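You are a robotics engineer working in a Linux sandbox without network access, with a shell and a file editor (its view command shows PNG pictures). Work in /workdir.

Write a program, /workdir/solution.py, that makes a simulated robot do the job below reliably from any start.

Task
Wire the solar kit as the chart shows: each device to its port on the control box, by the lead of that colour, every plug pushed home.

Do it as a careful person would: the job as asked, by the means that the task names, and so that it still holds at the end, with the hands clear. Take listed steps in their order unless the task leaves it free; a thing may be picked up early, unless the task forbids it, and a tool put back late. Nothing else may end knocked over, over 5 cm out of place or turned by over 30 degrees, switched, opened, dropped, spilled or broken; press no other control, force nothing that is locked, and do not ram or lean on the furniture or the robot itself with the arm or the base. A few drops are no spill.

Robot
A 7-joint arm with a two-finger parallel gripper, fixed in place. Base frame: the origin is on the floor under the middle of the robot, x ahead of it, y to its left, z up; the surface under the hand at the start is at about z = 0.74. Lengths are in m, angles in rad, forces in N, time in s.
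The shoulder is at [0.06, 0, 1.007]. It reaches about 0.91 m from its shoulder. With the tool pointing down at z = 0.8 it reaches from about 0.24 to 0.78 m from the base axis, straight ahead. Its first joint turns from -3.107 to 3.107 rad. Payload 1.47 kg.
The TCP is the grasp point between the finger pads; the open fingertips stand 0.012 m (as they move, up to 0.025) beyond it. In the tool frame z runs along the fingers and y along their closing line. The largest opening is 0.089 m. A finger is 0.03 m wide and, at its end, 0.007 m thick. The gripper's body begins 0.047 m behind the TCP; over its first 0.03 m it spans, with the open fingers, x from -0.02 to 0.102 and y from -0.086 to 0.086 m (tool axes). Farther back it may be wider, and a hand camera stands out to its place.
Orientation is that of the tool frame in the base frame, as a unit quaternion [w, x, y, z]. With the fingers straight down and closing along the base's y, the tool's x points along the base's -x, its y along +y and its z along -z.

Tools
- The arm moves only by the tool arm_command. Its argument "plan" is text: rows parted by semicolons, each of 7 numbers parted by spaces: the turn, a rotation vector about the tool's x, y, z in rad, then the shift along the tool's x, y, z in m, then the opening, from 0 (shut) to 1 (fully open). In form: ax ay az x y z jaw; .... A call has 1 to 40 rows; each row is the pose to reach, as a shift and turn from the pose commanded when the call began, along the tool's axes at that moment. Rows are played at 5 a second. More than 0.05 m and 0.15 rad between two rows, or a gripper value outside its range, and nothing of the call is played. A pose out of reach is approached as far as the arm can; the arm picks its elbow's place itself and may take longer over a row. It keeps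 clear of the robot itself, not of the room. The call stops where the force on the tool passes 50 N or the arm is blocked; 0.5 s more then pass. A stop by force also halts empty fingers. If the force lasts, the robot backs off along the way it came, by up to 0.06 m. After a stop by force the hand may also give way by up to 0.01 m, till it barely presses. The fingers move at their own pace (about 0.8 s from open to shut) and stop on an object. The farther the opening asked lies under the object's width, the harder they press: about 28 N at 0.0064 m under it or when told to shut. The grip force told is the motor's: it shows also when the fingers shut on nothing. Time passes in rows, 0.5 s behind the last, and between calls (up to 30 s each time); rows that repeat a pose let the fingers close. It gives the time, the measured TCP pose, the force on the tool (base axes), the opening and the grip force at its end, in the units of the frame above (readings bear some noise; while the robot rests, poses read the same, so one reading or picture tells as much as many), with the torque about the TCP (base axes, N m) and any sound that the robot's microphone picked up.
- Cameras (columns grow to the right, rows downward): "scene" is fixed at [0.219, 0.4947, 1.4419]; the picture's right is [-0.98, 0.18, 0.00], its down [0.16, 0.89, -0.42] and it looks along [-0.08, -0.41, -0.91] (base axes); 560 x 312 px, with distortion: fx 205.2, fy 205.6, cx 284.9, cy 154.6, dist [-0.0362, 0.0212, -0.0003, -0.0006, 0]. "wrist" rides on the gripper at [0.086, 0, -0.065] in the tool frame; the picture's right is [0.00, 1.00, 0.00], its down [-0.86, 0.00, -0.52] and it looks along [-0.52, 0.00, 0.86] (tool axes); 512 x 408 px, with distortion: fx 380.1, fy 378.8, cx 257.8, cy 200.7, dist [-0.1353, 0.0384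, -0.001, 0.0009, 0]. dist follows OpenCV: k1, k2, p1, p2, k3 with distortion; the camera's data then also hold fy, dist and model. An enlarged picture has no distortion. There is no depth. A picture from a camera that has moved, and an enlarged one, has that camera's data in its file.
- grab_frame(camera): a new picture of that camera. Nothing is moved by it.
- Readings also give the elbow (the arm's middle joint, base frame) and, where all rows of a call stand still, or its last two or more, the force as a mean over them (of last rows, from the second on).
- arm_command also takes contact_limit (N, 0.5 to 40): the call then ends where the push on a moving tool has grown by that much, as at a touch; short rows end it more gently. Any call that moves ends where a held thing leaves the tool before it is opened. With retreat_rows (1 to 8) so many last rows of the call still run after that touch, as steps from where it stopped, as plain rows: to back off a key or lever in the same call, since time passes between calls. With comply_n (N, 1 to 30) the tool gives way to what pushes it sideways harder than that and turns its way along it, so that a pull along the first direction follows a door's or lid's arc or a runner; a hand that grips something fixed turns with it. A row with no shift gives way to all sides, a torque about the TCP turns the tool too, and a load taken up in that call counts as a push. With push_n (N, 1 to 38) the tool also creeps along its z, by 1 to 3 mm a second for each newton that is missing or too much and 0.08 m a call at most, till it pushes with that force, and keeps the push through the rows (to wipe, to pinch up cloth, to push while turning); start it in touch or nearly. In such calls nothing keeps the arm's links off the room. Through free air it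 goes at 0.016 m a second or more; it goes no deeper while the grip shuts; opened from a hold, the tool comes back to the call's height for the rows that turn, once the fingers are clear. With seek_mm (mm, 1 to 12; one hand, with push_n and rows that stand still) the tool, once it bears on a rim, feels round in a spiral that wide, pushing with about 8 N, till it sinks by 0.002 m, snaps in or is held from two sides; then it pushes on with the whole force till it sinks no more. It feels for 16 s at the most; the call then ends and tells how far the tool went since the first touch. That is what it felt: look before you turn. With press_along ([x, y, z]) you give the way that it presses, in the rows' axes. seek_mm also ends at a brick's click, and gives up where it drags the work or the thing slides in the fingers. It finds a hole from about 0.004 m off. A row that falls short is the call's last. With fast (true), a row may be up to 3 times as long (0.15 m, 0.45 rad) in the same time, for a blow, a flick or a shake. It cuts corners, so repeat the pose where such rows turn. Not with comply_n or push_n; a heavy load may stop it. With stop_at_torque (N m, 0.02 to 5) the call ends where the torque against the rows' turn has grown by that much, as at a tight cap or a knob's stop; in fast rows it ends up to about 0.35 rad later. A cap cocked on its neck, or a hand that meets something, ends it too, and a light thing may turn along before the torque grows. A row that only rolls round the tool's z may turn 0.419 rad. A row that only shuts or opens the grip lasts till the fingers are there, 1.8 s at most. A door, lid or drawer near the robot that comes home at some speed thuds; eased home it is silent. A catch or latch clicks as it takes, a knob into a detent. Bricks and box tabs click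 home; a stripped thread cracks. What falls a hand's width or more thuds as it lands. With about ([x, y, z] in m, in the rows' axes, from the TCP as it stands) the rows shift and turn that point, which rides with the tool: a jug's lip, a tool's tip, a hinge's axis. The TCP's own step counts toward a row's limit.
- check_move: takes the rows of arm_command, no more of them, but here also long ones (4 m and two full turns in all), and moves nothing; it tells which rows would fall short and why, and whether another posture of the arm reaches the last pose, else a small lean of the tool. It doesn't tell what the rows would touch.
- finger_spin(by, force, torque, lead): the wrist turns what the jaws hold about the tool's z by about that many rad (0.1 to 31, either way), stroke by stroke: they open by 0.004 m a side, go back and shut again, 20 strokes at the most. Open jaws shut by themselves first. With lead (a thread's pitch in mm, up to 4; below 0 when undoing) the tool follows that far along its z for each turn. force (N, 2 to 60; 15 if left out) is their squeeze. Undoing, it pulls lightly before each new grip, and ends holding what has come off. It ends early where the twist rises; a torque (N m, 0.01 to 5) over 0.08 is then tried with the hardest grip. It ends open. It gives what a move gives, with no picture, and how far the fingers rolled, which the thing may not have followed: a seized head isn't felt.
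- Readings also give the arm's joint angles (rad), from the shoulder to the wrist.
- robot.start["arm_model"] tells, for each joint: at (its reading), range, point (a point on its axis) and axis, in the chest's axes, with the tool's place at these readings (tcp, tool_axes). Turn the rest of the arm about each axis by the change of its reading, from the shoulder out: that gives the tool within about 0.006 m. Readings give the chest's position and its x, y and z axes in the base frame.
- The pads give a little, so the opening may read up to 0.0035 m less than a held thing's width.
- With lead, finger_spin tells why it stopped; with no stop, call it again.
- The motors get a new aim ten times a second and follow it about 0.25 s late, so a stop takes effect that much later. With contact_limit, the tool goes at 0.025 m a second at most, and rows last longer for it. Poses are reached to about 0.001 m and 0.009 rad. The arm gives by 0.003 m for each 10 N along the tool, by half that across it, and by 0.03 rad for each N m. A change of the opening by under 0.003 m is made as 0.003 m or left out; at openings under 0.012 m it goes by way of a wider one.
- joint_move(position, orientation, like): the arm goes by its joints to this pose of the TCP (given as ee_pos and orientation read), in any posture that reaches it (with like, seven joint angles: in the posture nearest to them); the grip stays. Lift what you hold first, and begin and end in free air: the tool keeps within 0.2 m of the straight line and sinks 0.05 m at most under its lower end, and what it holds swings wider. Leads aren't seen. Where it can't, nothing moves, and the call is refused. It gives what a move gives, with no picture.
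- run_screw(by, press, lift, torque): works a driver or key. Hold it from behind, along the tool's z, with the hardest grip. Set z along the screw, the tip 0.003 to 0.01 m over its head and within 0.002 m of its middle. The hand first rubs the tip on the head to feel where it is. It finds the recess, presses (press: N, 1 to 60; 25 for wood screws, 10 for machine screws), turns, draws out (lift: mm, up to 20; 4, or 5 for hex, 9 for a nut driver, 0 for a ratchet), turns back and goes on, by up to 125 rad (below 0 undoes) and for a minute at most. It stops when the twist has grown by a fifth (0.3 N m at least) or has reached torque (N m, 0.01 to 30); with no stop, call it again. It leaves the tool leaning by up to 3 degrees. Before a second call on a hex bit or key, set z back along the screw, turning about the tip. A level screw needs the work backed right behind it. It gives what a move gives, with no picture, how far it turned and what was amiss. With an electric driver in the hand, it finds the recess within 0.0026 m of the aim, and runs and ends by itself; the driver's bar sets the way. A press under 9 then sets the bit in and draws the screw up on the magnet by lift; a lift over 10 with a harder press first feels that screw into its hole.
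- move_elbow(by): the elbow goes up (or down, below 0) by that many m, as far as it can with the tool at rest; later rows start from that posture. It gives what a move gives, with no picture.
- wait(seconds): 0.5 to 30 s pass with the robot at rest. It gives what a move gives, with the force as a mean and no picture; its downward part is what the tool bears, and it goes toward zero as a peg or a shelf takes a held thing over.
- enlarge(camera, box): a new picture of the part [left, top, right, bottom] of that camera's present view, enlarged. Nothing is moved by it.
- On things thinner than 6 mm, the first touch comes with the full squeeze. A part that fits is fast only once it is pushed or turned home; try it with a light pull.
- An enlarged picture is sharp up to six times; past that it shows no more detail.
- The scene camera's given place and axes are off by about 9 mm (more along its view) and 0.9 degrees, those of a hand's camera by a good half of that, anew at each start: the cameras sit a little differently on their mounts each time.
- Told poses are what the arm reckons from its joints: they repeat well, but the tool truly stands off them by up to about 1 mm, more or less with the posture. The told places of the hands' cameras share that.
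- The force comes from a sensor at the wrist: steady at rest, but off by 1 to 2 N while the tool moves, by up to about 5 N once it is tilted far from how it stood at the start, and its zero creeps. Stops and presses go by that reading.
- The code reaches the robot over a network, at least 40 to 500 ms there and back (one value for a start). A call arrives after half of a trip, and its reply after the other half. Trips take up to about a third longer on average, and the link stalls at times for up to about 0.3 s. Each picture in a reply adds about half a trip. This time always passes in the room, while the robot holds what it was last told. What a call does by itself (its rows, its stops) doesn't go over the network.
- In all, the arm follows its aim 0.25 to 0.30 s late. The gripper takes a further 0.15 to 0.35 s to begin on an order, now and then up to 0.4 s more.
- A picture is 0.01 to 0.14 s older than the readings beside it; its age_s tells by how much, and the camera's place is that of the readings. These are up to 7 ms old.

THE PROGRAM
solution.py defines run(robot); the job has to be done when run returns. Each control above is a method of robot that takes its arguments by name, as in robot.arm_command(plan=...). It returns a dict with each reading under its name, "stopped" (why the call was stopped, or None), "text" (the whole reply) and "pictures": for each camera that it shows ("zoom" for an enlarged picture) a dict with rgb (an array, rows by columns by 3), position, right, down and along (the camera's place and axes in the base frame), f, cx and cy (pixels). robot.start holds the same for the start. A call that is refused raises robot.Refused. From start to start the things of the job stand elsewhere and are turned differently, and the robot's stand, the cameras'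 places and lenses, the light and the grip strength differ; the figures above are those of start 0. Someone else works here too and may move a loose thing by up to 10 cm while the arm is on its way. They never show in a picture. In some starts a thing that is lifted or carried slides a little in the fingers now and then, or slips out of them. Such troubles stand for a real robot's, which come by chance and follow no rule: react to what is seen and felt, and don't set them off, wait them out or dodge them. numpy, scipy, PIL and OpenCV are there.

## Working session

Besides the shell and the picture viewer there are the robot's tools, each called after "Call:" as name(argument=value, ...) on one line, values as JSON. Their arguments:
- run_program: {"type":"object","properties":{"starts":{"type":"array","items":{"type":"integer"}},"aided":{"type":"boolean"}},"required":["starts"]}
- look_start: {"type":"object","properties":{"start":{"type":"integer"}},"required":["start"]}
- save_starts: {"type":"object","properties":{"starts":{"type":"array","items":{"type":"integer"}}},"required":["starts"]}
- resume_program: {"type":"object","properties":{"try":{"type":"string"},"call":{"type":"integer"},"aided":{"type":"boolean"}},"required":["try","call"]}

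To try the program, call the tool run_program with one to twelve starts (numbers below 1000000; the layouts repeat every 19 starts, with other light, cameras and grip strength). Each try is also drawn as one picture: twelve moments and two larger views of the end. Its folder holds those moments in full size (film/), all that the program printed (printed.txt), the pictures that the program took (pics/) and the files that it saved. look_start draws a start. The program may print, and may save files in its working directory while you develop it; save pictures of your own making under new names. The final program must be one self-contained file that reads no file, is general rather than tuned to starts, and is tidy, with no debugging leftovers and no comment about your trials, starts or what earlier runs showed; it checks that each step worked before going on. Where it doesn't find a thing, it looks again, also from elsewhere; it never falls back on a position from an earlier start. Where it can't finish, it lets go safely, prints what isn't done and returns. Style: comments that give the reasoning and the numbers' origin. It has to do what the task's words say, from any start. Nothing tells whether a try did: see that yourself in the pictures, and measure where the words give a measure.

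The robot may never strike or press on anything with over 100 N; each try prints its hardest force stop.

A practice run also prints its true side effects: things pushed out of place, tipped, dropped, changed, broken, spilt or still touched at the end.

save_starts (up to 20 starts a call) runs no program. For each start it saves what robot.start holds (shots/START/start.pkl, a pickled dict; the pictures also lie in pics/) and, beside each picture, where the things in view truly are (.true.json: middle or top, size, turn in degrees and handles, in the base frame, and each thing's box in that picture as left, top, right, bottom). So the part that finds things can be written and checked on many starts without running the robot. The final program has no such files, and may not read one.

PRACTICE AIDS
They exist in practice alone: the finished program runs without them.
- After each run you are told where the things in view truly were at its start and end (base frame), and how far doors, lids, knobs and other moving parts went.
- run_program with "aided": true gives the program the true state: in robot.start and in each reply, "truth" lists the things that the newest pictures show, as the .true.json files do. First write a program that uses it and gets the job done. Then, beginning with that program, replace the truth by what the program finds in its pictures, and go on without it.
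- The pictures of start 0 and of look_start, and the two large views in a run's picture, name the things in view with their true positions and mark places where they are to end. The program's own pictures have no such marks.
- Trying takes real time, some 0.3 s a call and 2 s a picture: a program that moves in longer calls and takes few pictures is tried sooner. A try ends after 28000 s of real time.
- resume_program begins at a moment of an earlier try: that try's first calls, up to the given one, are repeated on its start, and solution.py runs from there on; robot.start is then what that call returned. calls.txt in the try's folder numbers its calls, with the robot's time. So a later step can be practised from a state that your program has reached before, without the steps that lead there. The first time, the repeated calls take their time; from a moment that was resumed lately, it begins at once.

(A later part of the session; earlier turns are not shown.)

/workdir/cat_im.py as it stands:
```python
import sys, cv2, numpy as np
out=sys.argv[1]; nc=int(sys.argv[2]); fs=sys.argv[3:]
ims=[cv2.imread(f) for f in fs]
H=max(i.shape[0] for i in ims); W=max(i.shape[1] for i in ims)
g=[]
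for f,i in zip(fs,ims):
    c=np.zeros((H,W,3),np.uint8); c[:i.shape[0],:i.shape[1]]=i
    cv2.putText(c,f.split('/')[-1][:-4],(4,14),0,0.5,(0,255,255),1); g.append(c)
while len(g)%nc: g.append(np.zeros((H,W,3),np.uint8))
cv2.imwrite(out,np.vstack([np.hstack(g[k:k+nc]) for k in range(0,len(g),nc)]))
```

```bash
cd /workdir && cat src/head.py src/kit.py && grep -n "round lamp\|check\|NOTE" runs/044_start43/printed.txt | head -60
```

```text
"""Wires the solar kit: five leads, ten plugs, seen with the hand camera alone once the control box is found.

1. Survey: find the box, fit the camera's mount on its ports, and find the devices' sockets along their row.
2. Map the table by colour, choose a plug, and take it. One that lies badly is first moved into the open.
3. Look at the socket once more, and push the plug in by feel till it is heard to snap. Then back to 2.
4. Look at all ten plugs, and put right any that is not home.

Lengths are in m, angles in rad, forces in N, all in the base frame unless a comment says otherwise.
"""
import itertools
from dataclasses import dataclass, field, replace

import cv2
import numpy as np
from scipy.ndimage import map_coordinates
from scipy.optimize import least_squares, minimize
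from scipy.spatial.transform import Rotation

# What the kit's chart says, in the order of the box's ports from left to right: lead colour, port, device.
CHART = (('yellow', 'SOLAR', 'solar panel'), ('red', 'LAMP 1', 'round lamp'), ('blue', 'LAMP 2', 'tube lamp'),
         ('green', 'FAN', 'desk fan'), ('white', 'USB', 'radio'))
USB_LEAD = 'white'

# The kit's measures (m), taken from enlarged pictures.
TABLE = 0.74
BOX = (0.11, 0.21, 0.105)           # depth, width, height
PORT_PITCH = 0.038
SOCKET_LEVEL = TABLE + 0.035        # the same on the box and on the devices
DEVICE_TOP = 1.0                    # the solar panel's upper edge, with a margin
BOX_BAY = 0.125                     # the lamps' feet leave this much room on either side of the row's middle
TABLE_FRONT, TABLE_RIGHT, TABLE_LEFT = -0.33, -0.47, 0.42     # the table's edges from the middle of the row
HALF_BODY = 0.014                   # a plug's body is 28 mm long
PIN = 0.009                         # its pin's length
CORD = 0.004                        # the cord's thickness
LEAD_LENGTH = 0.47                  # from body to body

# log(red / green) and log(blue / green) of each lead, less those of the wood: this cancels the colour cast.
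TINTS = {'yellow': (0.04, -0.98), 'red': (0.82, 0.07), 'blue': (-0.66, 0.82), 'green': (-0.83, -0.24),
         'white': (-0.14, 0.26)}

# The hand, from the robot's description and from pictures of it.
FULL_OPENING = 0.089
TIP = 0.025                         # nearly shut fingers end this far beyond the TCP
LEAN = 0.3                          # fingers forward by this much keep the hand off the lamps
GRIP_BACK = 0.012                   # the TCP stands this far behind the middle of a plug's body
CARRY = TABLE + 0.125               # the TCP's height on the way to a socket
HOIST = TABLE + 0.55                # the TCP's height at which a lead held by one plug hangs clear of the table
LEAST_ROOM = 0.04                   # rad that a planned way has to leave to every joint's limit
MAST = np.array([-0.10, 0.18])      # the pole on the robot's stand, which the elbow has to avoid

# Plugging in, from the task's figures and from the wrist's force sensor.
PROBING = 13                        # N; takes even a stiff pin 1.5 mm into its hole, and doesn't move the box
BOX_HOLDS = 27                      # N; beyond this the box slides, even while the pin bears down on it
HARDEST_PUSH = 36                   # N; the task's push fits take 35 N at most
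WIGGLES = ((0, 0.05, 0), (0, 0, 0.04), (0, -0.05, 0), (0, 0, -0.04))    # about as much play as a pin has in its hole
PIN_SAG = 0.0012                    # the pin hangs this much under where the hand's readings put it
SEARCH_STEP = 0.0012                # a pin finds its hole from about half of this off
SEARCH = ((0, 0), (0, 1), (0, -1), (1, 0), (-1, 0), (1, 1), (-1, 1), (1, -1), (-1, -1), (0, 2), (2, 0.5), (-2, 0.5))

UP = np.array([0.0, 0.0, 1.0])


def plug_width(colour):
    return 0.017 if colour == USB_LEAD else 0.013


def plug_height(colour):
    return 0.011 if colour == USB_LEAD else 0.013


class Eye:
    """The hand camera."""

    def __init__(self, arm):
        self.arm, self.mount = arm, np.zeros(6)
        self.first = Picture(arm.robot.start['pictures']['wrist'])
        self.place, self.axes = arm.R.T @ (self.first.c - arm.p), arm.R.T @ self.first.R

    def facing(self, target, R, distance, above=0.0):
        """The TCP's place at which the target shows that far off, and by that angle above the picture's middle."""
        return target - R @ (self.place + self.axes @ (0, -np.sin(above), np.cos(above)) * distance)

    def go(self, target, R, distance, above=0.0):
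        """Turns the camera on a target, if the hand has room there."""
        p = self.facing(target, R, distance, above)
        return self.arm.gap(hand_points(p, R, self.arm.jaw)) > 0.006 and self.arm.reach(p, R)

    def look(self):
        return Picture(self.arm.robot.grab_frame(camera='wrist')['pictures']['wrist'], self.mount)

    def fingers(self, picture):
        """The part of a picture that the fingers hide."""
        arm, hidden = self.arm, np.zeros((picture.height, picture.width), np.uint8)
        for side in (-1, 1):
            finger = block((-0.017, 0.017), side * (arm.jaw / 2 + np.array([-0.003, 0.02])), (-0.02, TIP))
            cv2.fillConvexPoly(hidden, hull(picture.pixels(finger @ arm.R.T + arm.p)).astype(np.int32), 1)
        return hidden

    def zoom(self, points):
        """An enlarged picture of the part of the present view that holds these points."""
        arm, size = self.arm, np.array([self.first.width, self.first.height])
        local = (points - arm.p) @ arm.R - self.place
        uv = self.first.pixels(self.first.c + local @ self.axes @ self.first.R.T)
        # The box keeps the picture's shape, and past six times there is no more detail.
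        extent = np.ceil(size * np.clip((np.ptp(uv, axis=0) / size).max(), 1 / 6, 1))
        corner = np.clip(np.round((uv.min(0) + uv.max(0) - extent) / 2), 0, size - extent)
        reply = arm.robot.enlarge(camera='wrist', box=[int(v) for v in (*corner, *corner + extent)])
        return Picture(reply['pictures']['zoom'], self.mount)


@dataclass(eq=False)
class Socket:
    name: str
    colour: str
    place: np.ndarray = None    # the middle of its mouth, once it is found
    yaw: float = 0.0            # the way into it
    filled: bool = False        # its plug is in it
    home: bool = False          # and has been heard to snap home
    sightings: list = field(default_factory=list)

    def around(self, sideways, up):
        """The corners of a patch of its face."""
        return placed(block((0,), (-sideways, sideways), (0,)), self.place, self.yaw)[[0, 0, 1, 1]] + np.outer(
            (-up, up, -up, up), UP)


class Kit:
    """Where the box, the row of devices and their sockets are."""

    def __init__(self, eye):
        self.eye, self.arm = eye, eye.arm
        self.ports = [Socket(port + ' port', colour) for colour, port, _ in CHART]
        self.devices = [Socket(device, colour) for colour, _, device in CHART]
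        self.sockets = self.ports + self.devices
        self.box = self.box_yaw = self.origin = self.yaw = None
        self.spots, self.row_known = [], False

    def point(self, u, v, z=TABLE):
        """Row axes: u runs into the devices' faces from their line, v to the left from the box."""
        return at_level(self.origin + u * heading(self.yaw) + v * left_of(self.yaw), z)

    def uv(self, points):
        return (points - self.origin) @ heading(self.yaw), (points - self.origin) @ left_of(self.yaw)

    def box_gap(self, points):
        local = points - self.box
        return np.maximum.reduce([-local @ heading(self.box_yaw), np.abs(local @ left_of(self.box_yaw)) - BOX[1] / 2,
                                  points[..., 2] - TABLE - BOX[2]])

    def gaps(self, points):
        """How far each point is from the box, from the devices (taken as one wall) and from the plugs in place."""
        (u, v), z = self.uv(points), points[..., 2]
        wall = np.maximum(-u, z - DEVICE_TOP)
        lamps = [device.place for device in self.devices[1:3] if device.place is not None]
        if len(lamps) == 2:
            wall = np.maximum(wall, BOX_BAY - np.abs(v - self.uv(np.mean(lamps, 0))[1]))
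        gaps = [wall, 0.15 - u, self.box_gap(points)]      # the chart stands 0.26 behind
        for socket in self.sockets:
            if socket.filled:
                local = points - socket.place
                gaps.append(np.maximum.reduce([-local @ heading(socket.yaw) - 0.045, local[..., 2] - 0.008,
                                               np.abs(local @ left_of(socket.yaw)) - 0.009, -local[..., 2] - 0.02]))
        return np.minimum.reduce(gaps)

    def gap(self, points):
        return self.gaps(points).min()

    def is_open(self, points):
        """Which points lie on the table in front of the kit."""
        u, v = self.uv(points)
        return (self.gaps(points) > 0) & (u > TABLE_FRONT - 0.01) & (v > TABLE_RIGHT - 0.01) & (v < TABLE_LEFT + 0.01)

    def box_stayed(self, picture, hidden):
        """Whether the box's top is orange all over, as far as this picture shows it."""
        top = placed(patch((0.006, BOX[0] - 0.006), BOX[1] / 2 - 0.006), at_level(self.box, TABLE + BOX[2]), self.box_yaw)
        rgb, inside = picture.sample(top[None], hidden)
        return inside.mean() < 0.3 or is_orange(rgb)[inside].mean() > 0.9

    def set_box(self, middle, yaw):
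        self.box, self.box_yaw = middle, yaw
        for k, port in enumerate(self.ports):
            port.place, port.yaw = middle + left_of(yaw) * PORT_PITCH * (2 - k), yaw

    def find_box(self, azimuth):
        """Looks for the box from high up, first at this azimuth and then further and further round."""
        self.arm.grip(FULL_OPENING)     # half-shut fingers would hide it
        for swing in (0, 0.5, -0.5, 1.1, -1.1):
            aim, lean = azimuth + swing, 0.0
            while lean < 0.3 and self.arm.reach(heading(aim) * 0.36 + UP * 1.12, tool(aim, lean)):
                overlap, middle, yaw = find_box(self.eye.look())
                log('box', overlap, middle, yaw)
                if overlap > 0.87:
                    self.set_box(middle, yaw)
                    return True
                if overlap < 0.4:
                    break
                aim, lean = bearing(middle), lean + 0.2
        return False

    def sight_ports(self):
        """Finds the five ports in the present view; they have to agree on how far they are off."""
        picture = self.eye.zoom(np.vstack([port.around(0.028, 0.022) for port in self.ports]))
        best = {port: socket_spots(picture, port.place, port.yaw, port.colour == USB_LEAD, (0.017, 0.012))[:1]
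                for port in self.ports}
        best = {port: spots[0] for port, spots in best.items() if spots and spots[0].score > 0.4}
        if len(best) < 3:
            return False
        shifts = np.array([spot.place() - port.place for port, spot in best.items()])
        agree = np.linalg.norm(shifts - np.median(shifts, 0), axis=1) < 0.004
        log('  ports', ['%.2f' % spot.score for spot in best.values()], np.median(shifts, 0), agree.sum())
        if agree.sum() < 3:
            return False
        for port in itertools.compress(best, agree):
            port.sightings.append(best[port])
        return True

    def calibrate(self):
        """Fits the camera's mount and the box's place to the sightings of the ports from all sides."""
        spots = [(2 - k, spot) for k, port in enumerate(self.ports) for spot in port.sightings]

        def errors(x):
            pictures = {spot.picture: Picture(spot.picture.data, x[:6]) for _, spot in spots}
            misses = [(pictures[spot.picture].pixels(x[6:9] + left_of(x[9]) * PORT_PITCH * k) - spot.pixel)
                      / spot.picture.K[0, 0] for k, spot in spots]
            # Sightings are good to about 0.002 rad; the mount is off by about 5 mm and half a degree.
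            return np.r_[np.ravel(misses) / 0.002, x[:3] / 0.005, x[3:6] / 0.009, (x[8] - SOCKET_LEVEL) / 0.0005]

        fit = least_squares(errors, np.r_[self.eye.mount, self.box, self.box_yaw], loss='soft_l1', x_scale=0.001)
        self.eye.mount = fit.x[:6]
        self.set_box(at_level(fit.x[6:9], SOCKET_LEVEL), fit.x[9])
        log('  fit', fit.x, 'rms %.2f' % np.sqrt(np.mean(fit.fun[:-7] ** 2)))
        return np.sqrt(np.mean(fit.fun[:-7] ** 2)) < 2.5

    def study_box(self):
        """Looks at the ports from five sides: turning the camera about them shows how it sits on its mount."""
        self.origin, self.yaw, self.arm.gap = self.box, self.box_yaw, self.gap
        self.arm.grip(0.03)
        seen = 0
        for port in self.ports:
            port.sightings = []
        for swing, lean, distance in ((0, 0.3, 0.27), (0, 0.65, 0.21), (-0.6, 0.35, 0.24), (0, 0.2, 0.21),
                                      (0.6, 0.35, 0.24), (0.3, 0.5, 0.25), (-0.3, 0.5, 0.25)):
            if seen < 5 and self.eye.go(self.box, tool(self.box_yaw + swing, lean), distance) and self.sight_ports():
                seen += 1
                fits = self.calibrate()
        self.origin, self.yaw = self.box, self.box_yaw
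        return seen >= 4 and fits

    def measure(self, socket, reach, least=0.4):
        """The socket as the present view shows it within reach (sideways, up) of where it is thought to be."""
        picture = self.eye.zoom(socket.around(reach[0] + 0.013, reach[1] + 0.012))
        spots = socket_spots(picture, socket.place, socket.yaw, socket.colour == USB_LEAD, reach)
        log('  measure', socket.name, [('%.2f' % s.score, s.kind(), s.place() - socket.place) for s in spots[:2]])
        return spots[0] if spots and spots[0].score > least else None

    def correct(self, socket, place):
        """Moves a socket to where it was seen; a port takes the whole box along."""
        if socket in self.ports:
            self.set_box(self.box + place - socket.place, self.box_yaw)
        else:
            socket.place = place

    def find_devices(self, swing=0.0, close=False):
        """Goes along the row: at first higher than any device, since the box may stand askew to it."""
        for v in (0.23, -0.22, -0.39):
            middle, R = self.point(0, v, SOCKET_LEVEL), tool(self.yaw + swing, 0.4 if close else 0.2)
            if (self.eye.go(middle, R, 0.28) if close and self.row_known else
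                    self.arm.reach(at_level(self.eye.facing(middle, R, 0.4), DEVICE_TOP + 0.04), R)):
                picture = self.eye.zoom(np.array([middle + side * left_of(self.yaw) for side in (-0.15, 0.15)]))
                for usb, depth in itertools.product((False, True), ruler(0.01 if self.row_known else 0.13, 0.02)):
                    self.spots += socket_spots(picture, middle + depth * heading(self.yaw), self.yaw, usb, (0.13, 0.02))
                self.name_devices(self.fit_row())
            if all(device.place is not None for device in self.devices):
                break

    def fit_row(self):
        """The devices' sockets stand on one line. Finds it and returns the spots on it, best first."""
        distinct = []
        for spot in sorted(self.spots, key=lambda spot: -spot.score):
            if (spot.score > (0.55 if spot.usb else 0.45) and spot.kind()
                    and abs((spot.place() - self.box) @ left_of(self.box_yaw)) > BOX[1] / 2 + 0.025
                    and all(np.linalg.norm(spot.place() - other.place()) > 0.015 for other in distinct)):
                distinct.append(spot)
        places = np.array([spot.place() for spot in distinct]).reshape(-1, 3)
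        weights = np.array([spot.score for spot in distinct]) ** 3
        best, members = 0.0, np.zeros(len(places), bool)
        for a, b in itertools.permutations(places[:12], 2):
            yaw = bearing(a - b) - np.pi / 2
            near = np.abs((places - a) @ heading(yaw)) < 0.006
            if (np.linalg.norm(a - b) > 0.08 and abs(wrap(yaw - self.box_yaw)) < 0.6
                    and abs((self.box - a) @ heading(yaw)) < 0.13 and weights[near].sum() > best):
                best, members = weights[near].sum(), near
        if best < 0.9:
            return []
        u, v = self.uv(places[members])
        slope, offset = np.polyfit(v, u, 1, w=weights[members])
        self.origin, self.yaw = self.point(offset, 0, SOCKET_LEVEL), self.yaw - np.arctan(slope)
        self.row_known = members.sum() >= 3
        return list(itertools.compress(distinct, members))

    def name_devices(self, spots):
        """A device is known by the face around its socket. Of the pale ones the round lamp's is the whiter."""
        dark, pale, teal, brown = ([spot for spot in spots if spot.kind() == kind]
                                   for kind in ('dark', 'pale', 'teal', 'brown'))
        lamps = sorted(pale[:2], key=lambda spot: -spot.ground.sum()) if len(pale) > 1 else []
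        for device, found in zip(self.devices, (dark, lamps, lamps[1:], teal, brown)):
            device.yaw = self.yaw
            if found and self.row_known and device.place is None:
                device.place = found[0].place()
                log('  device', device.name, np.array(self.uv(device.place)), '%.2f' % found[0].score)

    def find_missing(self):
        """Looks for the devices that are not found yet from nearer, and from either side."""
        for swing in (0.0, 0.4, -0.4):
            if any(device.place is None for device in self.devices):
                log('NOTE missing devices')
                self.find_devices(swing, close=True)

    def survey(self):
        """Finds the box and the devices. The fixed camera only tells where to begin, as it may not show the box."""
        overlap, middle, _ = find_box(Picture(self.arm.robot.start['pictures']['scene']))
        azimuth = bearing(middle) if overlap > 0.5 else 0.0
        for swing in (0, 0.2, -0.2):
            if self.find_box(azimuth + swing) and self.study_box():
                self.find_devices()
                self.find_missing()
                return True
        return False
1:Not done: the red lead is not pushed home in the round lamp.
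```

```bash
cd /workdir && cat pic.py && cat src/see.py && ls runs/044_start43 && tail -80 runs/044_start43/calls.txt | cut -c1-120 | grep -n enlarge
```

```text
import sys,glob
def pic(r,call):
    k=[int(l.split()[0]) for l in open(f'/workdir/runs/{r}/calls.txt') if l.split()[-1] in('enlarge','grab_frame')]
    fs=sorted(glob.glob(f'/workdir/runs/{r}/pics/*.png'),key=lambda f:int(f.split('/')[-1].split('_')[0]))[2:]
    return fs[k.index(call)]
if __name__=='__main__':
    import subprocess
    subprocess.run(['python3','/workdir/cat_im.py','/workdir/v/a.png',sys.argv[1]]+[pic(a.split(':')[0],int(c)) for a in sys.argv[2:] for c in a.split(':')[1].split(',')])


class Picture:
    """A picture with its camera; mount is the camera's shift and turn from where it is told to be."""

    def __init__(self, data, mount=np.zeros(6)):
        self.data, self.rgb = data, data['rgb']
        self.height, self.width = self.rgb.shape[:2]
        told = Rotation.from_matrix(np.array([data['right'], data['down'], data['along']]).T).as_matrix()
        self.c, self.R = data['position'] + told @ mount[:3], told @ turn(mount[3:])
        self.K = np.array([[data['f'], 0, data['cx']], [0, data.get('fy', data['f']), data['cy']], [0, 0, 1.0]])
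        self.dist = np.array(data.get('dist', np.zeros(5)), float)

    def rays(self, pixels):
        flat = cv2.undistortPoints(np.array(pixels, float).reshape(-1, 1, 2), self.K, self.dist).reshape(-1, 2)
        return unit(np.c_[flat, np.ones(len(flat))] @ self.R.T)

    def on_level(self, pixels, z):
        rays = self.rays(pixels)
        return self.c + rays * ((z - self.c[2]) / rays[:, 2:])

    def pixels(self, points):
        """Where points show, by OpenCV's lens model."""
        local = (np.asarray(points) - self.c) @ self.R
        x, y = (np.clip(local[..., k] / np.maximum(local[..., 2], 1e-3), -2, 2) for k in (0, 1))
        k1, k2, p1, p2, k3 = self.dist
        r2 = x * x + y * y
        radial = 1 + r2 * (k1 + r2 * (k2 + r2 * k3))
        u = x * radial + 2 * p1 * x * y + p2 * (r2 + 2 * x * x)
        v = y * radial + 2 * p2 * x * y + p1 * (r2 + 2 * y * y)
        return np.stack([self.K[0, 0] * u + self.K[0, 2], self.K[1, 1] * v + self.K[1, 2]], -1)

    def sample(self, points, hidden=None):
        """The colours at a grid of points, and which of them show in the picture."""
        uv = self.pixels(points).astype(np.float32)
        inside = (uv > 0).all(-1) & (uv < (self.width - 1, self.height - 1)).all(-1)
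        if hidden is not None:
            inside &= cv2.remap(hidden, uv[..., 0], uv[..., 1], cv2.INTER_NEAREST) == 0
        return cv2.remap(self.rgb, uv[..., 0], uv[..., 1], cv2.INTER_CUBIC).astype(np.float32), inside


def blurred(image, across, down=0):
    return cv2.GaussianBlur(image, (0, 0), sigmaX=across, sigmaY=down)


def hull(pixels):
    return cv2.convexHull(np.asarray(pixels, np.float32))[:, 0]


def block(x, y, z):
    """All points with these coordinates."""
    return np.array(list(itertools.product(x, y, z)), float)


def is_orange(rgb):
    """The box's colour: redder than the yellow lead, yellower than the red one, and richer than the wood."""
    hue, saturation, value = cv2.split(cv2.cvtColor(rgb.astype(np.float32), cv2.COLOR_RGB2HSV))
    return (hue > 17) & (hue < 31.5) & (saturation > 0.64) & (value > 45)


def find_box(picture):
    """(overlap, middle of the port face, heading into that face) of the best orange box outline."""
    orange = is_orange(blurred(picture.rgb, 0.7)).astype(np.uint8)
    _, labels, stats, _ = cv2.connectedComponentsWithStats(cv2.morphologyEx(orange, cv2.MORPH_OPEN, np.ones((2, 2))))
    corners = block((-BOX[0] / 2, BOX[0] / 2), (-BOX[1] / 2, BOX[1] / 2), (TABLE, TABLE + BOX[2]))
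    best = (0.0, None, None)
    for k in 1 + np.argsort(-stats[1:, cv2.CC_STAT_AREA])[:5]:
        seen = hull(np.argwhere(labels == k)[:, ::-1])
        middle = picture.on_level(seen.mean(0), TABLE + BOX[2] / 2)[0]
        if stats[k, cv2.CC_STAT_AREA] < 100 or not 0.3 < np.hypot(*middle[:2]) < 1.0:
            continue

        def miss(x):
            model = hull(picture.pixels(corners @ turn(UP * x[2]).T + (x[0], x[1], 0)))
            both = cv2.intersectConvexConvex(model, seen)[0]
            return 1 - both / (cv2.contourArea(model) + cv2.contourArea(seen) - both)

        facing = np.arctan2(middle[1], middle[0])
        for yaw in facing + np.array([-0.5, 0, 0.5]):
            x = np.array([*middle[:2], yaw])
            fit = minimize(miss, x, method='Nelder-Mead', options=dict(
                initial_simplex=[x, *(x + np.diag([0.02, 0.02, 0.2]))], xatol=5e-4, fatol=1e-3))
            if 1 - fit.fun > best[0] and abs(fit.x[2] - facing) < 1.1:
                best = (1 - fit.fun, np.array([*fit.x[:2], SOCKET_LEVEL]) - heading(fit.x[2]) * BOX[0] / 2, fit.x[2])
    return best


def ruler(half, step):
    return np.arange(-int(half / step), int(half / step) + 1) * step


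@dataclass
class Spot:
    """Something that looks like a socket in a picture."""
    score: float
    picture: Picture
    pixel: np.ndarray
    usb: bool
    ground: np.ndarray          # the colour of the face around it
    shade: float                # the face's brightness over that of the rim, which is the same grey on all sockets

    def place(self, level=SOCKET_LEVEL):
        return self.picture.on_level(self.pixel, level)[0]

    def kind(self):
        """What the face around the socket looks like: the radio is brown, the fan teal, the panel's foot dark."""
        redness = np.log((self.ground[0] + 1) / (self.ground[1] + 1))
        if self.usb:
            return 'brown' if redness > 0.3 and self.shade < 0.8 else None
        return 'teal' if redness < -0.22 else None if redness > 0.35 else 'dark' if self.shade < 0.47 else 'pale'


def socket_spots(picture, middle, yaw, usb, reach):
    """Places that look like a socket on the upright face through `middle`, within reach (sideways, up) of it.

    Each patch of the face is explained as an even ground, a hole and a rim; the score is the share of the
    patch's contrast that hole and rim account for. The best comes first.
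    """
    pixel = np.linalg.norm(middle - picture.c) / picture.K[0, 0]
    step = np.clip(pixel * 0.7, 0.0002, 0.0005)
    x, y = np.meshgrid(ruler(0.0105 if usb else 0.007, step), ruler(0.007, step))
    # The distance from the hole's edge. A round hole is 6.5 mm wide, a USB hole 13.1 by 5.6 mm, their rim 0.65 mm.
    edge = np.maximum(np.abs(x) - 0.00655, np.abs(y) - 0.0028) if usb else np.hypot(x, y) - 0.00325
    # Seen from above, the face is foreshortened, so it is more blurred up and down than sideways.
    blur = pixel / step * np.array([1, 1 / np.hypot(*unit(middle - picture.c)[:2])])
    hole, outer = (blurred(np.clip((d - edge) / step + 0.5, 0, 1), *blur) for d in (0, 0.00065))
    window = edge < 0.0037
    basis, upper = np.linalg.qr(np.stack([np.ones_like(x), hole, outer - hole], -1)[window])
    a, b = np.meshgrid(ruler(reach[0] + x.max(), step), ruler(reach[1] + y.max(), step))
    grid = middle + a[..., None] * left_of(yaw) + b[..., None] * UP
    rgb, inside = picture.sample(grid)
    grey = blurred(rgb.mean(2), *0.8 * blur).astype(float)

    def swept(image, weights):
        kernel = np.zeros(x.shape)
        kernel[window] = weights
        return cv2.filter2D(image, -1, kernel)

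    parts = np.stack([swept(grey, column) for column in basis.T], -1)
    contrast = swept(grey ** 2, 1) - parts[..., 0] ** 2
    ground, dark, rim = np.moveaxis(parts @ np.linalg.inv(upper).T, -1, 0)
    score = (parts[..., 1:] ** 2).sum(-1) / (contrast + window.sum() * 0.5)
    peak = (score == cv2.dilate(score, np.ones(x.shape))) & (swept(inside.astype(float), 1) > window.sum() - 1)
    peak &= (np.abs(a) <= reach[0]) & (np.abs(b) <= reach[1]) & (dark < 0.5 * np.maximum(rim, 0)) & (rim > dark) & (score > 0.25)
    spots = []
    for i, j in np.argwhere(peak):
        near = score[i - 1:i + 2, j - 1:j + 2]
        dx, dy = ((s[0] - s[2]) / (2 * (s[0] - 2 * s[1] + s[2]) - 1e-12) for s in (near[1], near[:, 1]))
        place = grid[i, j] + (dx * left_of(yaw) + dy * UP) * step
        patch = cv2.getRectSubPix(rgb, x.shape[::-1], (int(j), int(i)))
        spots.append(Spot(score[i, j], picture, picture.pixels(place), usb, np.median(patch[edge > 0.0015], 0),
                          ground[i, j] / max(ground[i, j] + rim[i, j], 1)))
    return sorted(spots, key=lambda spot: -spot.score)


def tint(rgb):
    """Chroma and brightness as logarithms, in which light and shade only add a constant."""
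    logs = np.log(np.maximum(rgb, 0) + 4)
    return logs[..., ::2] - logs[..., 1:2], logs.mean(-1)


def share(chroma, light, colour):
    """From 0 to 1: how much of each pixel is this lead. Chroma and light are given relative to the wood."""
    size = np.hypot(*TINTS[colour])
    a, b = np.float32(TINTS[colour] / size)
    along, across = chroma[..., 0] * a + chroma[..., 1] * b, np.abs(chroma[..., 0] * b - chroma[..., 1] * a)
    part = np.clip((along / size - 0.2) / 0.5, 0, 1) * np.clip((0.17 + 0.3 * along - across) / 0.1, 0, 1)
    if colour == 'white':
        return part * np.clip((light - 0.05) / 0.3, 0, 1) * (along < 2 * size)
    return part * np.clip((light + 1.7) / 0.3, 0, 1)


def plug_shape(colour):
    """A plug's body and its strain relief as two convex point sets; x runs towards the pin."""
    def ring(x, radius):
        angles = np.linspace(0, 2 * np.pi, 20, endpoint=False)
        return np.c_[np.full(20, x), radius * np.cos(angles), radius * np.sin(angles)]

    y, z, bevel = plug_width(colour) / 2, plug_height(colour) / 2, 0.0009
    body = np.vstack([block((x,), (less - y, y - less), (less - z, z - less)) if colour == USB_LEAD else ring(x, y - less)
                      for end in (-1, 1) for x, less in ((end * HALF_BODY, bevel), (end * (HALF_BODY - bevel), 0))])
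    shell = [block((HALF_BODY, HALF_BODY + PIN), (-0.006, 0.006), (-0.0022, 0.0022))] * (colour == USB_LEAD)
    return [body, np.vstack([ring(-HALF_BODY, 0.004), ring(-HALF_BODY - 0.01, 0.003)]), *shell]


def fit_plug(picture, colour, wood, pose, x, spread, rear_only=False):
    """Fits a plug's outline to a close picture. pose(x) gives its middle and axes, spread how far x may stray.

    Returns x and the share of the outline's area that disagrees with the picture.
    """
    shape = plug_shape(colour)

    def depth(parts, x, pixels):
        middle, axes = pose(x)
        depths = []
        for part in parts:
            corners = picture.pixels(middle + part @ axes.T)
            corners = corners[cv2.convexHull(np.float32(corners), returnPoints=False)[:, 0]]    # in full precision
            inward = unit(np.roll(corners, -1, 0) - corners)[:, ::-1] * (-1, 1)
            depths.append((pixels @ inward.T - (corners * inward).sum(1)).min(1))
        return np.max(depths, 0)

    guess = x = np.array(x, float)
    spread = np.array(spread)
    millimetre = 0.001 * picture.K[0, 0] / np.linalg.norm(pose(x)[0] - picture.c)
    chroma, light = tint(cv2.GaussianBlur(picture.rgb.astype(np.float32), (0, 0), 1.2))
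    # Between the fingers or under the hand, a white plug is only about as bright as the open wood.
    seen = share(chroma - wood[:2], light - wood[2] + (0.9 if colour == 'white' else 0.5), colour)
    stride = max(1, int(millimetre / 3))
    grid = np.mgrid[:picture.width:stride, :picture.height:stride].reshape(2, -1).T
    cord = block((-HALF_BODY - 0.008, -0.05), (-0.005, 0.005), (-0.008, 0.004))
    left_out = (cord, block((0.008, 0.04), (-0.02, 0.02), (0, 0.007))) if rear_only else (cord,)
    for band, blur in ((5, 0.8), (2, 0.2)):
        pixels = grid[(depth(shape, x, grid) > -band * millimetre) & (depth(left_out, x, grid) < 0)]
        if len(pixels) < 50:
            return x, 1.0
        wanted = cv2.GaussianBlur(seen, (0, 0), blur * millimetre)[pixels[:, 1], pixels[:, 0]]

        def drawn(x):
            return 0.5 + 0.5 * np.tanh(depth(shape, x, pixels) / (1.4 * blur * millimetre))

        x = least_squares(lambda x: np.r_[(drawn(x) - wanted) * 4 * stride / millimetre, (x - guess) / spread], x,
                          bounds=(guess - 3.5 * spread, guess + 3.5 * spread), x_scale=spread, ftol=1e-3, max_nfev=12).x
    return x, np.abs(drawn(x) - wanted).sum() / max(drawn(x).sum(), 1)
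calls.txt
film
film.png
log.txt
map_030.png
map_068.png
map_106.png
map_143.png
map_185.png
map_222.png
map_261.png
map_283.png
map_319.png
map_338.png
map_373.png
map_409.png
pics
printed.txt
solution.py
state_030.pkl
state_068.pkl
state_106.pkl
state_143.pkl
state_185.pkl
state_222.pkl
state_261.pkl
state_283.pkl
state_319.pkl
state_338.pkl
state_373.pkl
state_409.pkl
2:611 1309.5 s enlarge
4:613 1311.9 s enlarge
6:615 1313.5 s enlarge
9:618 1317.1 s enlarge
11:620 1318.3 s enlarge
13:622 1319.6 s enlarge
15:624 1320.9 s enlarge
17:626 1322.1 s enlarge
20:629 1331.8 s enlarge
22:631 1334.2 s enlarge
```

```bash
cd /workdir && grep -n "round lamp\|check\|NOTE\|DOUBT" runs/044_start43/log.txt | cut -c1-220| head -70; grep -n enlarge runs/044_start43/calls.txt | tail -42 | awk '{print $1}' | cut -d: -f2 | tr '\n' ' '
```

```text
13:  device round lamp [0.0007 0.1765] 0.97
152:>> plug in red [-0.1175  0.2535] round lamp t 514.1 call 222 real 697
158:  measure round lamp [('0.91', 'pale', array([ 0.0016, -0.001 ,  0.    ]))]
274:check radio 0.00030707279710255034
275:check desk fan 0.0019756964879581794
276:check tube lamp -0.00019861246727282455
277:check USB port 0.002421283771283121
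278:check FAN port 0.0017230664145895954
279:check LAMP 2 port 0.002026567203691294
280:check LAMP 1 port 0.0006753768662568084
281:check SOLAR port 0.0003753330978279193
282:check round lamp 0.0058452916461231305
283:check solar panel 0.0014172112629097897
284:NOTE press round lamp
309:check radio -0.0006218987751784633
310:check desk fan 0.0019041836993650002
311:check tube lamp -8.309450561388842e-05
312:check USB port 0.0023774777966812143
313:check FAN port 0.0022880461540865514
314:check LAMP 2 port 0.002537572584908848
315:check LAMP 1 port 0.002346526698799411
316:check SOLAR port 0.0007155154105857807
317:check round lamp 0.005482282151344807
318:check solar panel 0.0009963158848817278
319:NOTE press round lamp
344:check radio -0.0003114556921446159
345:check desk fan 0.001737385761855567
346:check tube lamp -0.0003446478322161126
347:check USB port 0.0017967842181688797
348:check FAN port 0.0017080970950799049
349:check LAMP 2 port 0.0022873054792251104
350:check LAMP 1 port 0.0018663377923747778
351:check SOLAR port 0.001290168878412524
352:check round lamp 0.005731088137869777
353:check solar panel 0.0011221380148052856
354:NOTE press round lamp
386:check radio 0.0005960054085338199
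387:check desk fan 0.0016860412290751199
388:check tube lamp -0.00013532978569129992
389:check USB port 0.001918143675270204
390:check FAN port 0.0020555170922149533
391:check LAMP 2 port 0.0020684245961405884
392:check LAMP 1 port 0.0010740921042462792
393:check SOLAR port 0.0016818971019238016
394:check round lamp 0.004909825007301731
395:check solar panel 0.0005025738942651812
396:NOTE press round lamp
447:NOTE hooked
448:END ['round lamp'] real 2140
413 421 442 444 446 449 451 453 455 457 460 462 496 498 500 503 505 507 509 511 514 516 550 552 554 557 559 561 563 565 568 570 611 613 615 618 620 622 624 626 629 631 
```

```bash
cd /workdir && sed -n 150,175p runs/044_start43/log.txt | cut -c1-200; sed -n 284,308p runs/044_start43/log.txt | cut -c1-200; python3 pic.py 3 044_start43:460,514,568,629,446,462; grep -h "check" runs/0{39,41,44}_start*/log.txt | awk '{n=$NF; $NF=""; print $0, n}' | awk '{k=$2" "$3; v=$NF*1000; s[k]=s[k]" "sprintf("%.1f",v)} END{for(k in s) print k, s[k]}' | head -30
```

```text
   red 1 [(-0.118, 0.254, 1.7, 1.38)] 
   green 2 [(-0.095, 0.092, -1.4, 1.37), (-0.037, 0.105, -1.6, 1.26)] 
>> plug in red [-0.1175  0.2535] round lamp t 514.1 call 222 real 697
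    pitch 0.14
    fit [ 0.0039 -0.0009 -0.0116  0.1433] mismatch 0.07 call 226
      stop: stopped in row 7: the force on the tool changed by as much as was aske [-0.0004 -0.      0.0032] [-0.2  0.9  1.2]
    lowered 0.0002 [-0.2  0.9  1.2]
    opening 0.0128
  measure round lamp [('0.91', 'pale', array([ 0.0016, -0.001 ,  0.    ]))]
       [-0.1  0.3 -0.1] [0. 0. 0.] [0. 0.]
       [ 2.  -0.2 -0.2] [0.4 0.  0.1] [0. 0.]
       [ 3.2 -0.2  0.8] [0.5 0.1 0. ] [0. 0.]
       [ 4.4  0.1 -0.4] [-1.8 -0.1  0.7] [0. 0.]
       [ 5.2  0.1 -0.6] [-3.2  0.6  0.3] [0. 0.]
       [ 5.8  0.5 -1.1] [-6.4 -0.1 -0.3] [0. 0.]
       [ 6.7  0.3 -1.8] [-7.5  0.1 -2. ] [0. 0.]
       [ 6.9  0.2 -1.5] [-7.9  0.8 -2.9] [0. 0.]
       [ 7.5  0.1 -0.9] [-11.5  -0.2  -1.9] [0.05 0.  ]
       [ 7.9  0.2 -0.6] [-12.7   0.6  -2.2] [0.05 0.  ]
       [ 8.6  0.2 -0.5] [-16.3  -0.3  -1.2] [0.   0.04]
       [ 8.8  0.2 -0.5] [-17.9  -0.2  -1.4] [0.   0.04]
       [ 9.4  0.3 -0.2] [-21.4  -1.   -1.3] [-0.05  0.  ]
       [11.1 -0.   0.1] [-20.4   0.2  -1.4] [ 0.   -0.04]
      HEARD : snap 250
       [12.7  0.  -0. ] [-19.7   0.   -2.1] [ 0.   -0.04]
    insert home end [-2.4  1.   0.2] aim [ 0.     -0.0005  0.0012] call 251
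NOTE press round lamp
    at [-0.3418 -0.5829 -0.2336] [-0.3  0.   1.5]
    at [-0.1418 -0.4829  0.2664] [-0.4 -0.5  2.8]
       [-0.4 -0.  -0.1] [0. 0. 0.] [0. 0.]
       [ 0.1  0.1 -0.5] [-2.5 -0.3  0.8] [0. 0.]
       [ 0.6  0.2 -0.9] [-3.9  0.5 -0.1] [0. 0.]
       [ 1.4  0.2 -0.7] [-7.4 -1.3  1.2] [0. 0.]
       [ 1.8  0.6 -0.8] [-9.4 -0.4  0.8] [0. 0.]
       [ 2.9  0.6 -0.6] [-8.6 -0.  -1.2] [0.05 0.  ]
       [4.6 0.7 0.2] [-9.9  0.8  0.1] [0.05 0.  ]
       [7.  0.5 1.1] [-10.    1.1   2.2] [0.05 0.  ]
       [8.1 0.3 0.8] [-10.7   1.    1.9] [0.05 0.  ]
       [8.3 0.1 0.3] [-15.6  -0.5   4.8] [0.05 0.  ]
       [8.4 0.9 0.5] [-18.7  -0.4   5.7] [0.   0.04]
       [8.5 0.4 1.3] [-23.9  -1.5   7.1] [-0.05  0.  ]
       [ 8.3 -0.   0.4] [-27.4  -1.5   9.3] [ 0.   -0.04]
       [ 8.4  0.5 -0.4] [-31.9  -2.7   9.8] [0.05 0.  ]
       [ 8.5  1.  -0. ] [-31.3  -1.4   8.3] [0.   0.04]
       [8.6 0.5 0.4] [-35.8  -2.6  10.7] [-0.05  0.  ]
       [ 8.5  0.5 -0. ] [-35.6  -2.2  10.2] [ 0.   -0.04]
       [ 8.4  0.8 -0.3] [-34.9  -0.5   8.6] [0.05 0.  ]
       [ 8.5  1.  -0.2] [-34.9  -0.3   7.8] [0.   0.04]
       [8.5 0.5 0.4] [-36.8  -0.6   9.3] [-0.05  0.  ]
       [8.5 0.1 0.2] [-36.2   0.1   9.1] [ 0.   -0.04]
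    insert pressed-stuck opening 0.0048 call 489
radio -0.0003114556921446159  -0.3
radio -0.0030514371404511704  -3.1
radio -0.0012407434474130104  -1.2
radio -0.003607647856706962  -3.6
radio -0.0036150220240023104  -3.6
radio -0.0035972852736281245  -3.6
radio -0.0019912185966907935  -2.0
FAN port  0.9 0.2 2.0 -1.6 -0.8 0.7 -0.9 0.0 -3.6 -1.6 -2.7 0.0 1.7 2.3 1.7 2.1 -0.1 0.5 1.0 2.0 -2.0
radio -0.0021191981306308222  -2.1
radio -0.001913098380415355  -1.9
radio -0.0010853502234833942  -1.1
radio -0.0012986045371743825  -1.3
radio -0.003318058472842514  -3.3
radio -0.0026030903280189195  -2.6
SOLAR port  0.4 0.1 2.3 0.3 1.7 1.6 1.8 0.3 1.8 0.0 1.3 1.5 0.4 0.7 1.3 1.7 0.8 -0.0 1.8 0.8 0.6
tube lamp  -2.2 -0.6 -0.6 -0.6 -1.3 -1.2 -0.5 -0.6 1.7 -1.2 -1.4 2.1 -0.2 -0.1 -0.3 -0.1 1.4 -1.4 -1.5 -0.9 0.5
radio -0.0026524434168810444  -2.7
radio 0.0005960054085338199  0.6
radio -0.0009316506416740467  -0.9
LAMP 1  -0.2 0.8 1.0 -0.1 -0.4 0.5 -0.3 0.6 0.2 0.3 -0.5 -0.3 0.7 2.3 1.9 1.1 -0.6 -0.1 0.0 0.6 -0.2
desk fan  -0.1 -0.6 0.4 0.3 -0.4 0.4 1.5 -0.1 2.3 0.8 0.9 1.9 2.0 1.9 1.7 1.7 1.2 -0.0 1.7 0.4 0.2
LAMP 2  0.3 0.9 2.6 0.7 -0.2 -0.1 0.3 -0.6 -1.8 -0.9 -2.1 -0.8 2.0 2.5 2.3 2.1 0.5 0.5 0.5 0.3 -0.7
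radio 0.00030707279710255034  0.3
radio None  0.0
radio -0.002749050087993504  -2.7
solar panel  0.5 0.4 2.2 1.2 -0.1 2.6 0.7 0.1 0.6 0.7 0.7 1.6 1.4 1.0 1.1 0.5 0.1 0.1 2.7 1.3 1.1
radio -0.0006218987751784633  -0.6
radio -0.00281624152324273  -2.8
round lamp  -0.5 -1.5 -1.7 1.1 0.3 0.7 1.4 -0.4 1.3 -0.5 -0.5 -0.2 5.8 5.5 5.7 4.9 -0.8 -0.5 -0.6 0.9 -0.1
USB port  -3.8 -2.9 0.0 -1.4 -3.3 -1.8 -2.8 0.0 -2.0 -4.9 -6.3 -2.7 2.4 2.4 1.8 1.9 -1.2 -3.2 -1.1 -1.7 -2.2
```

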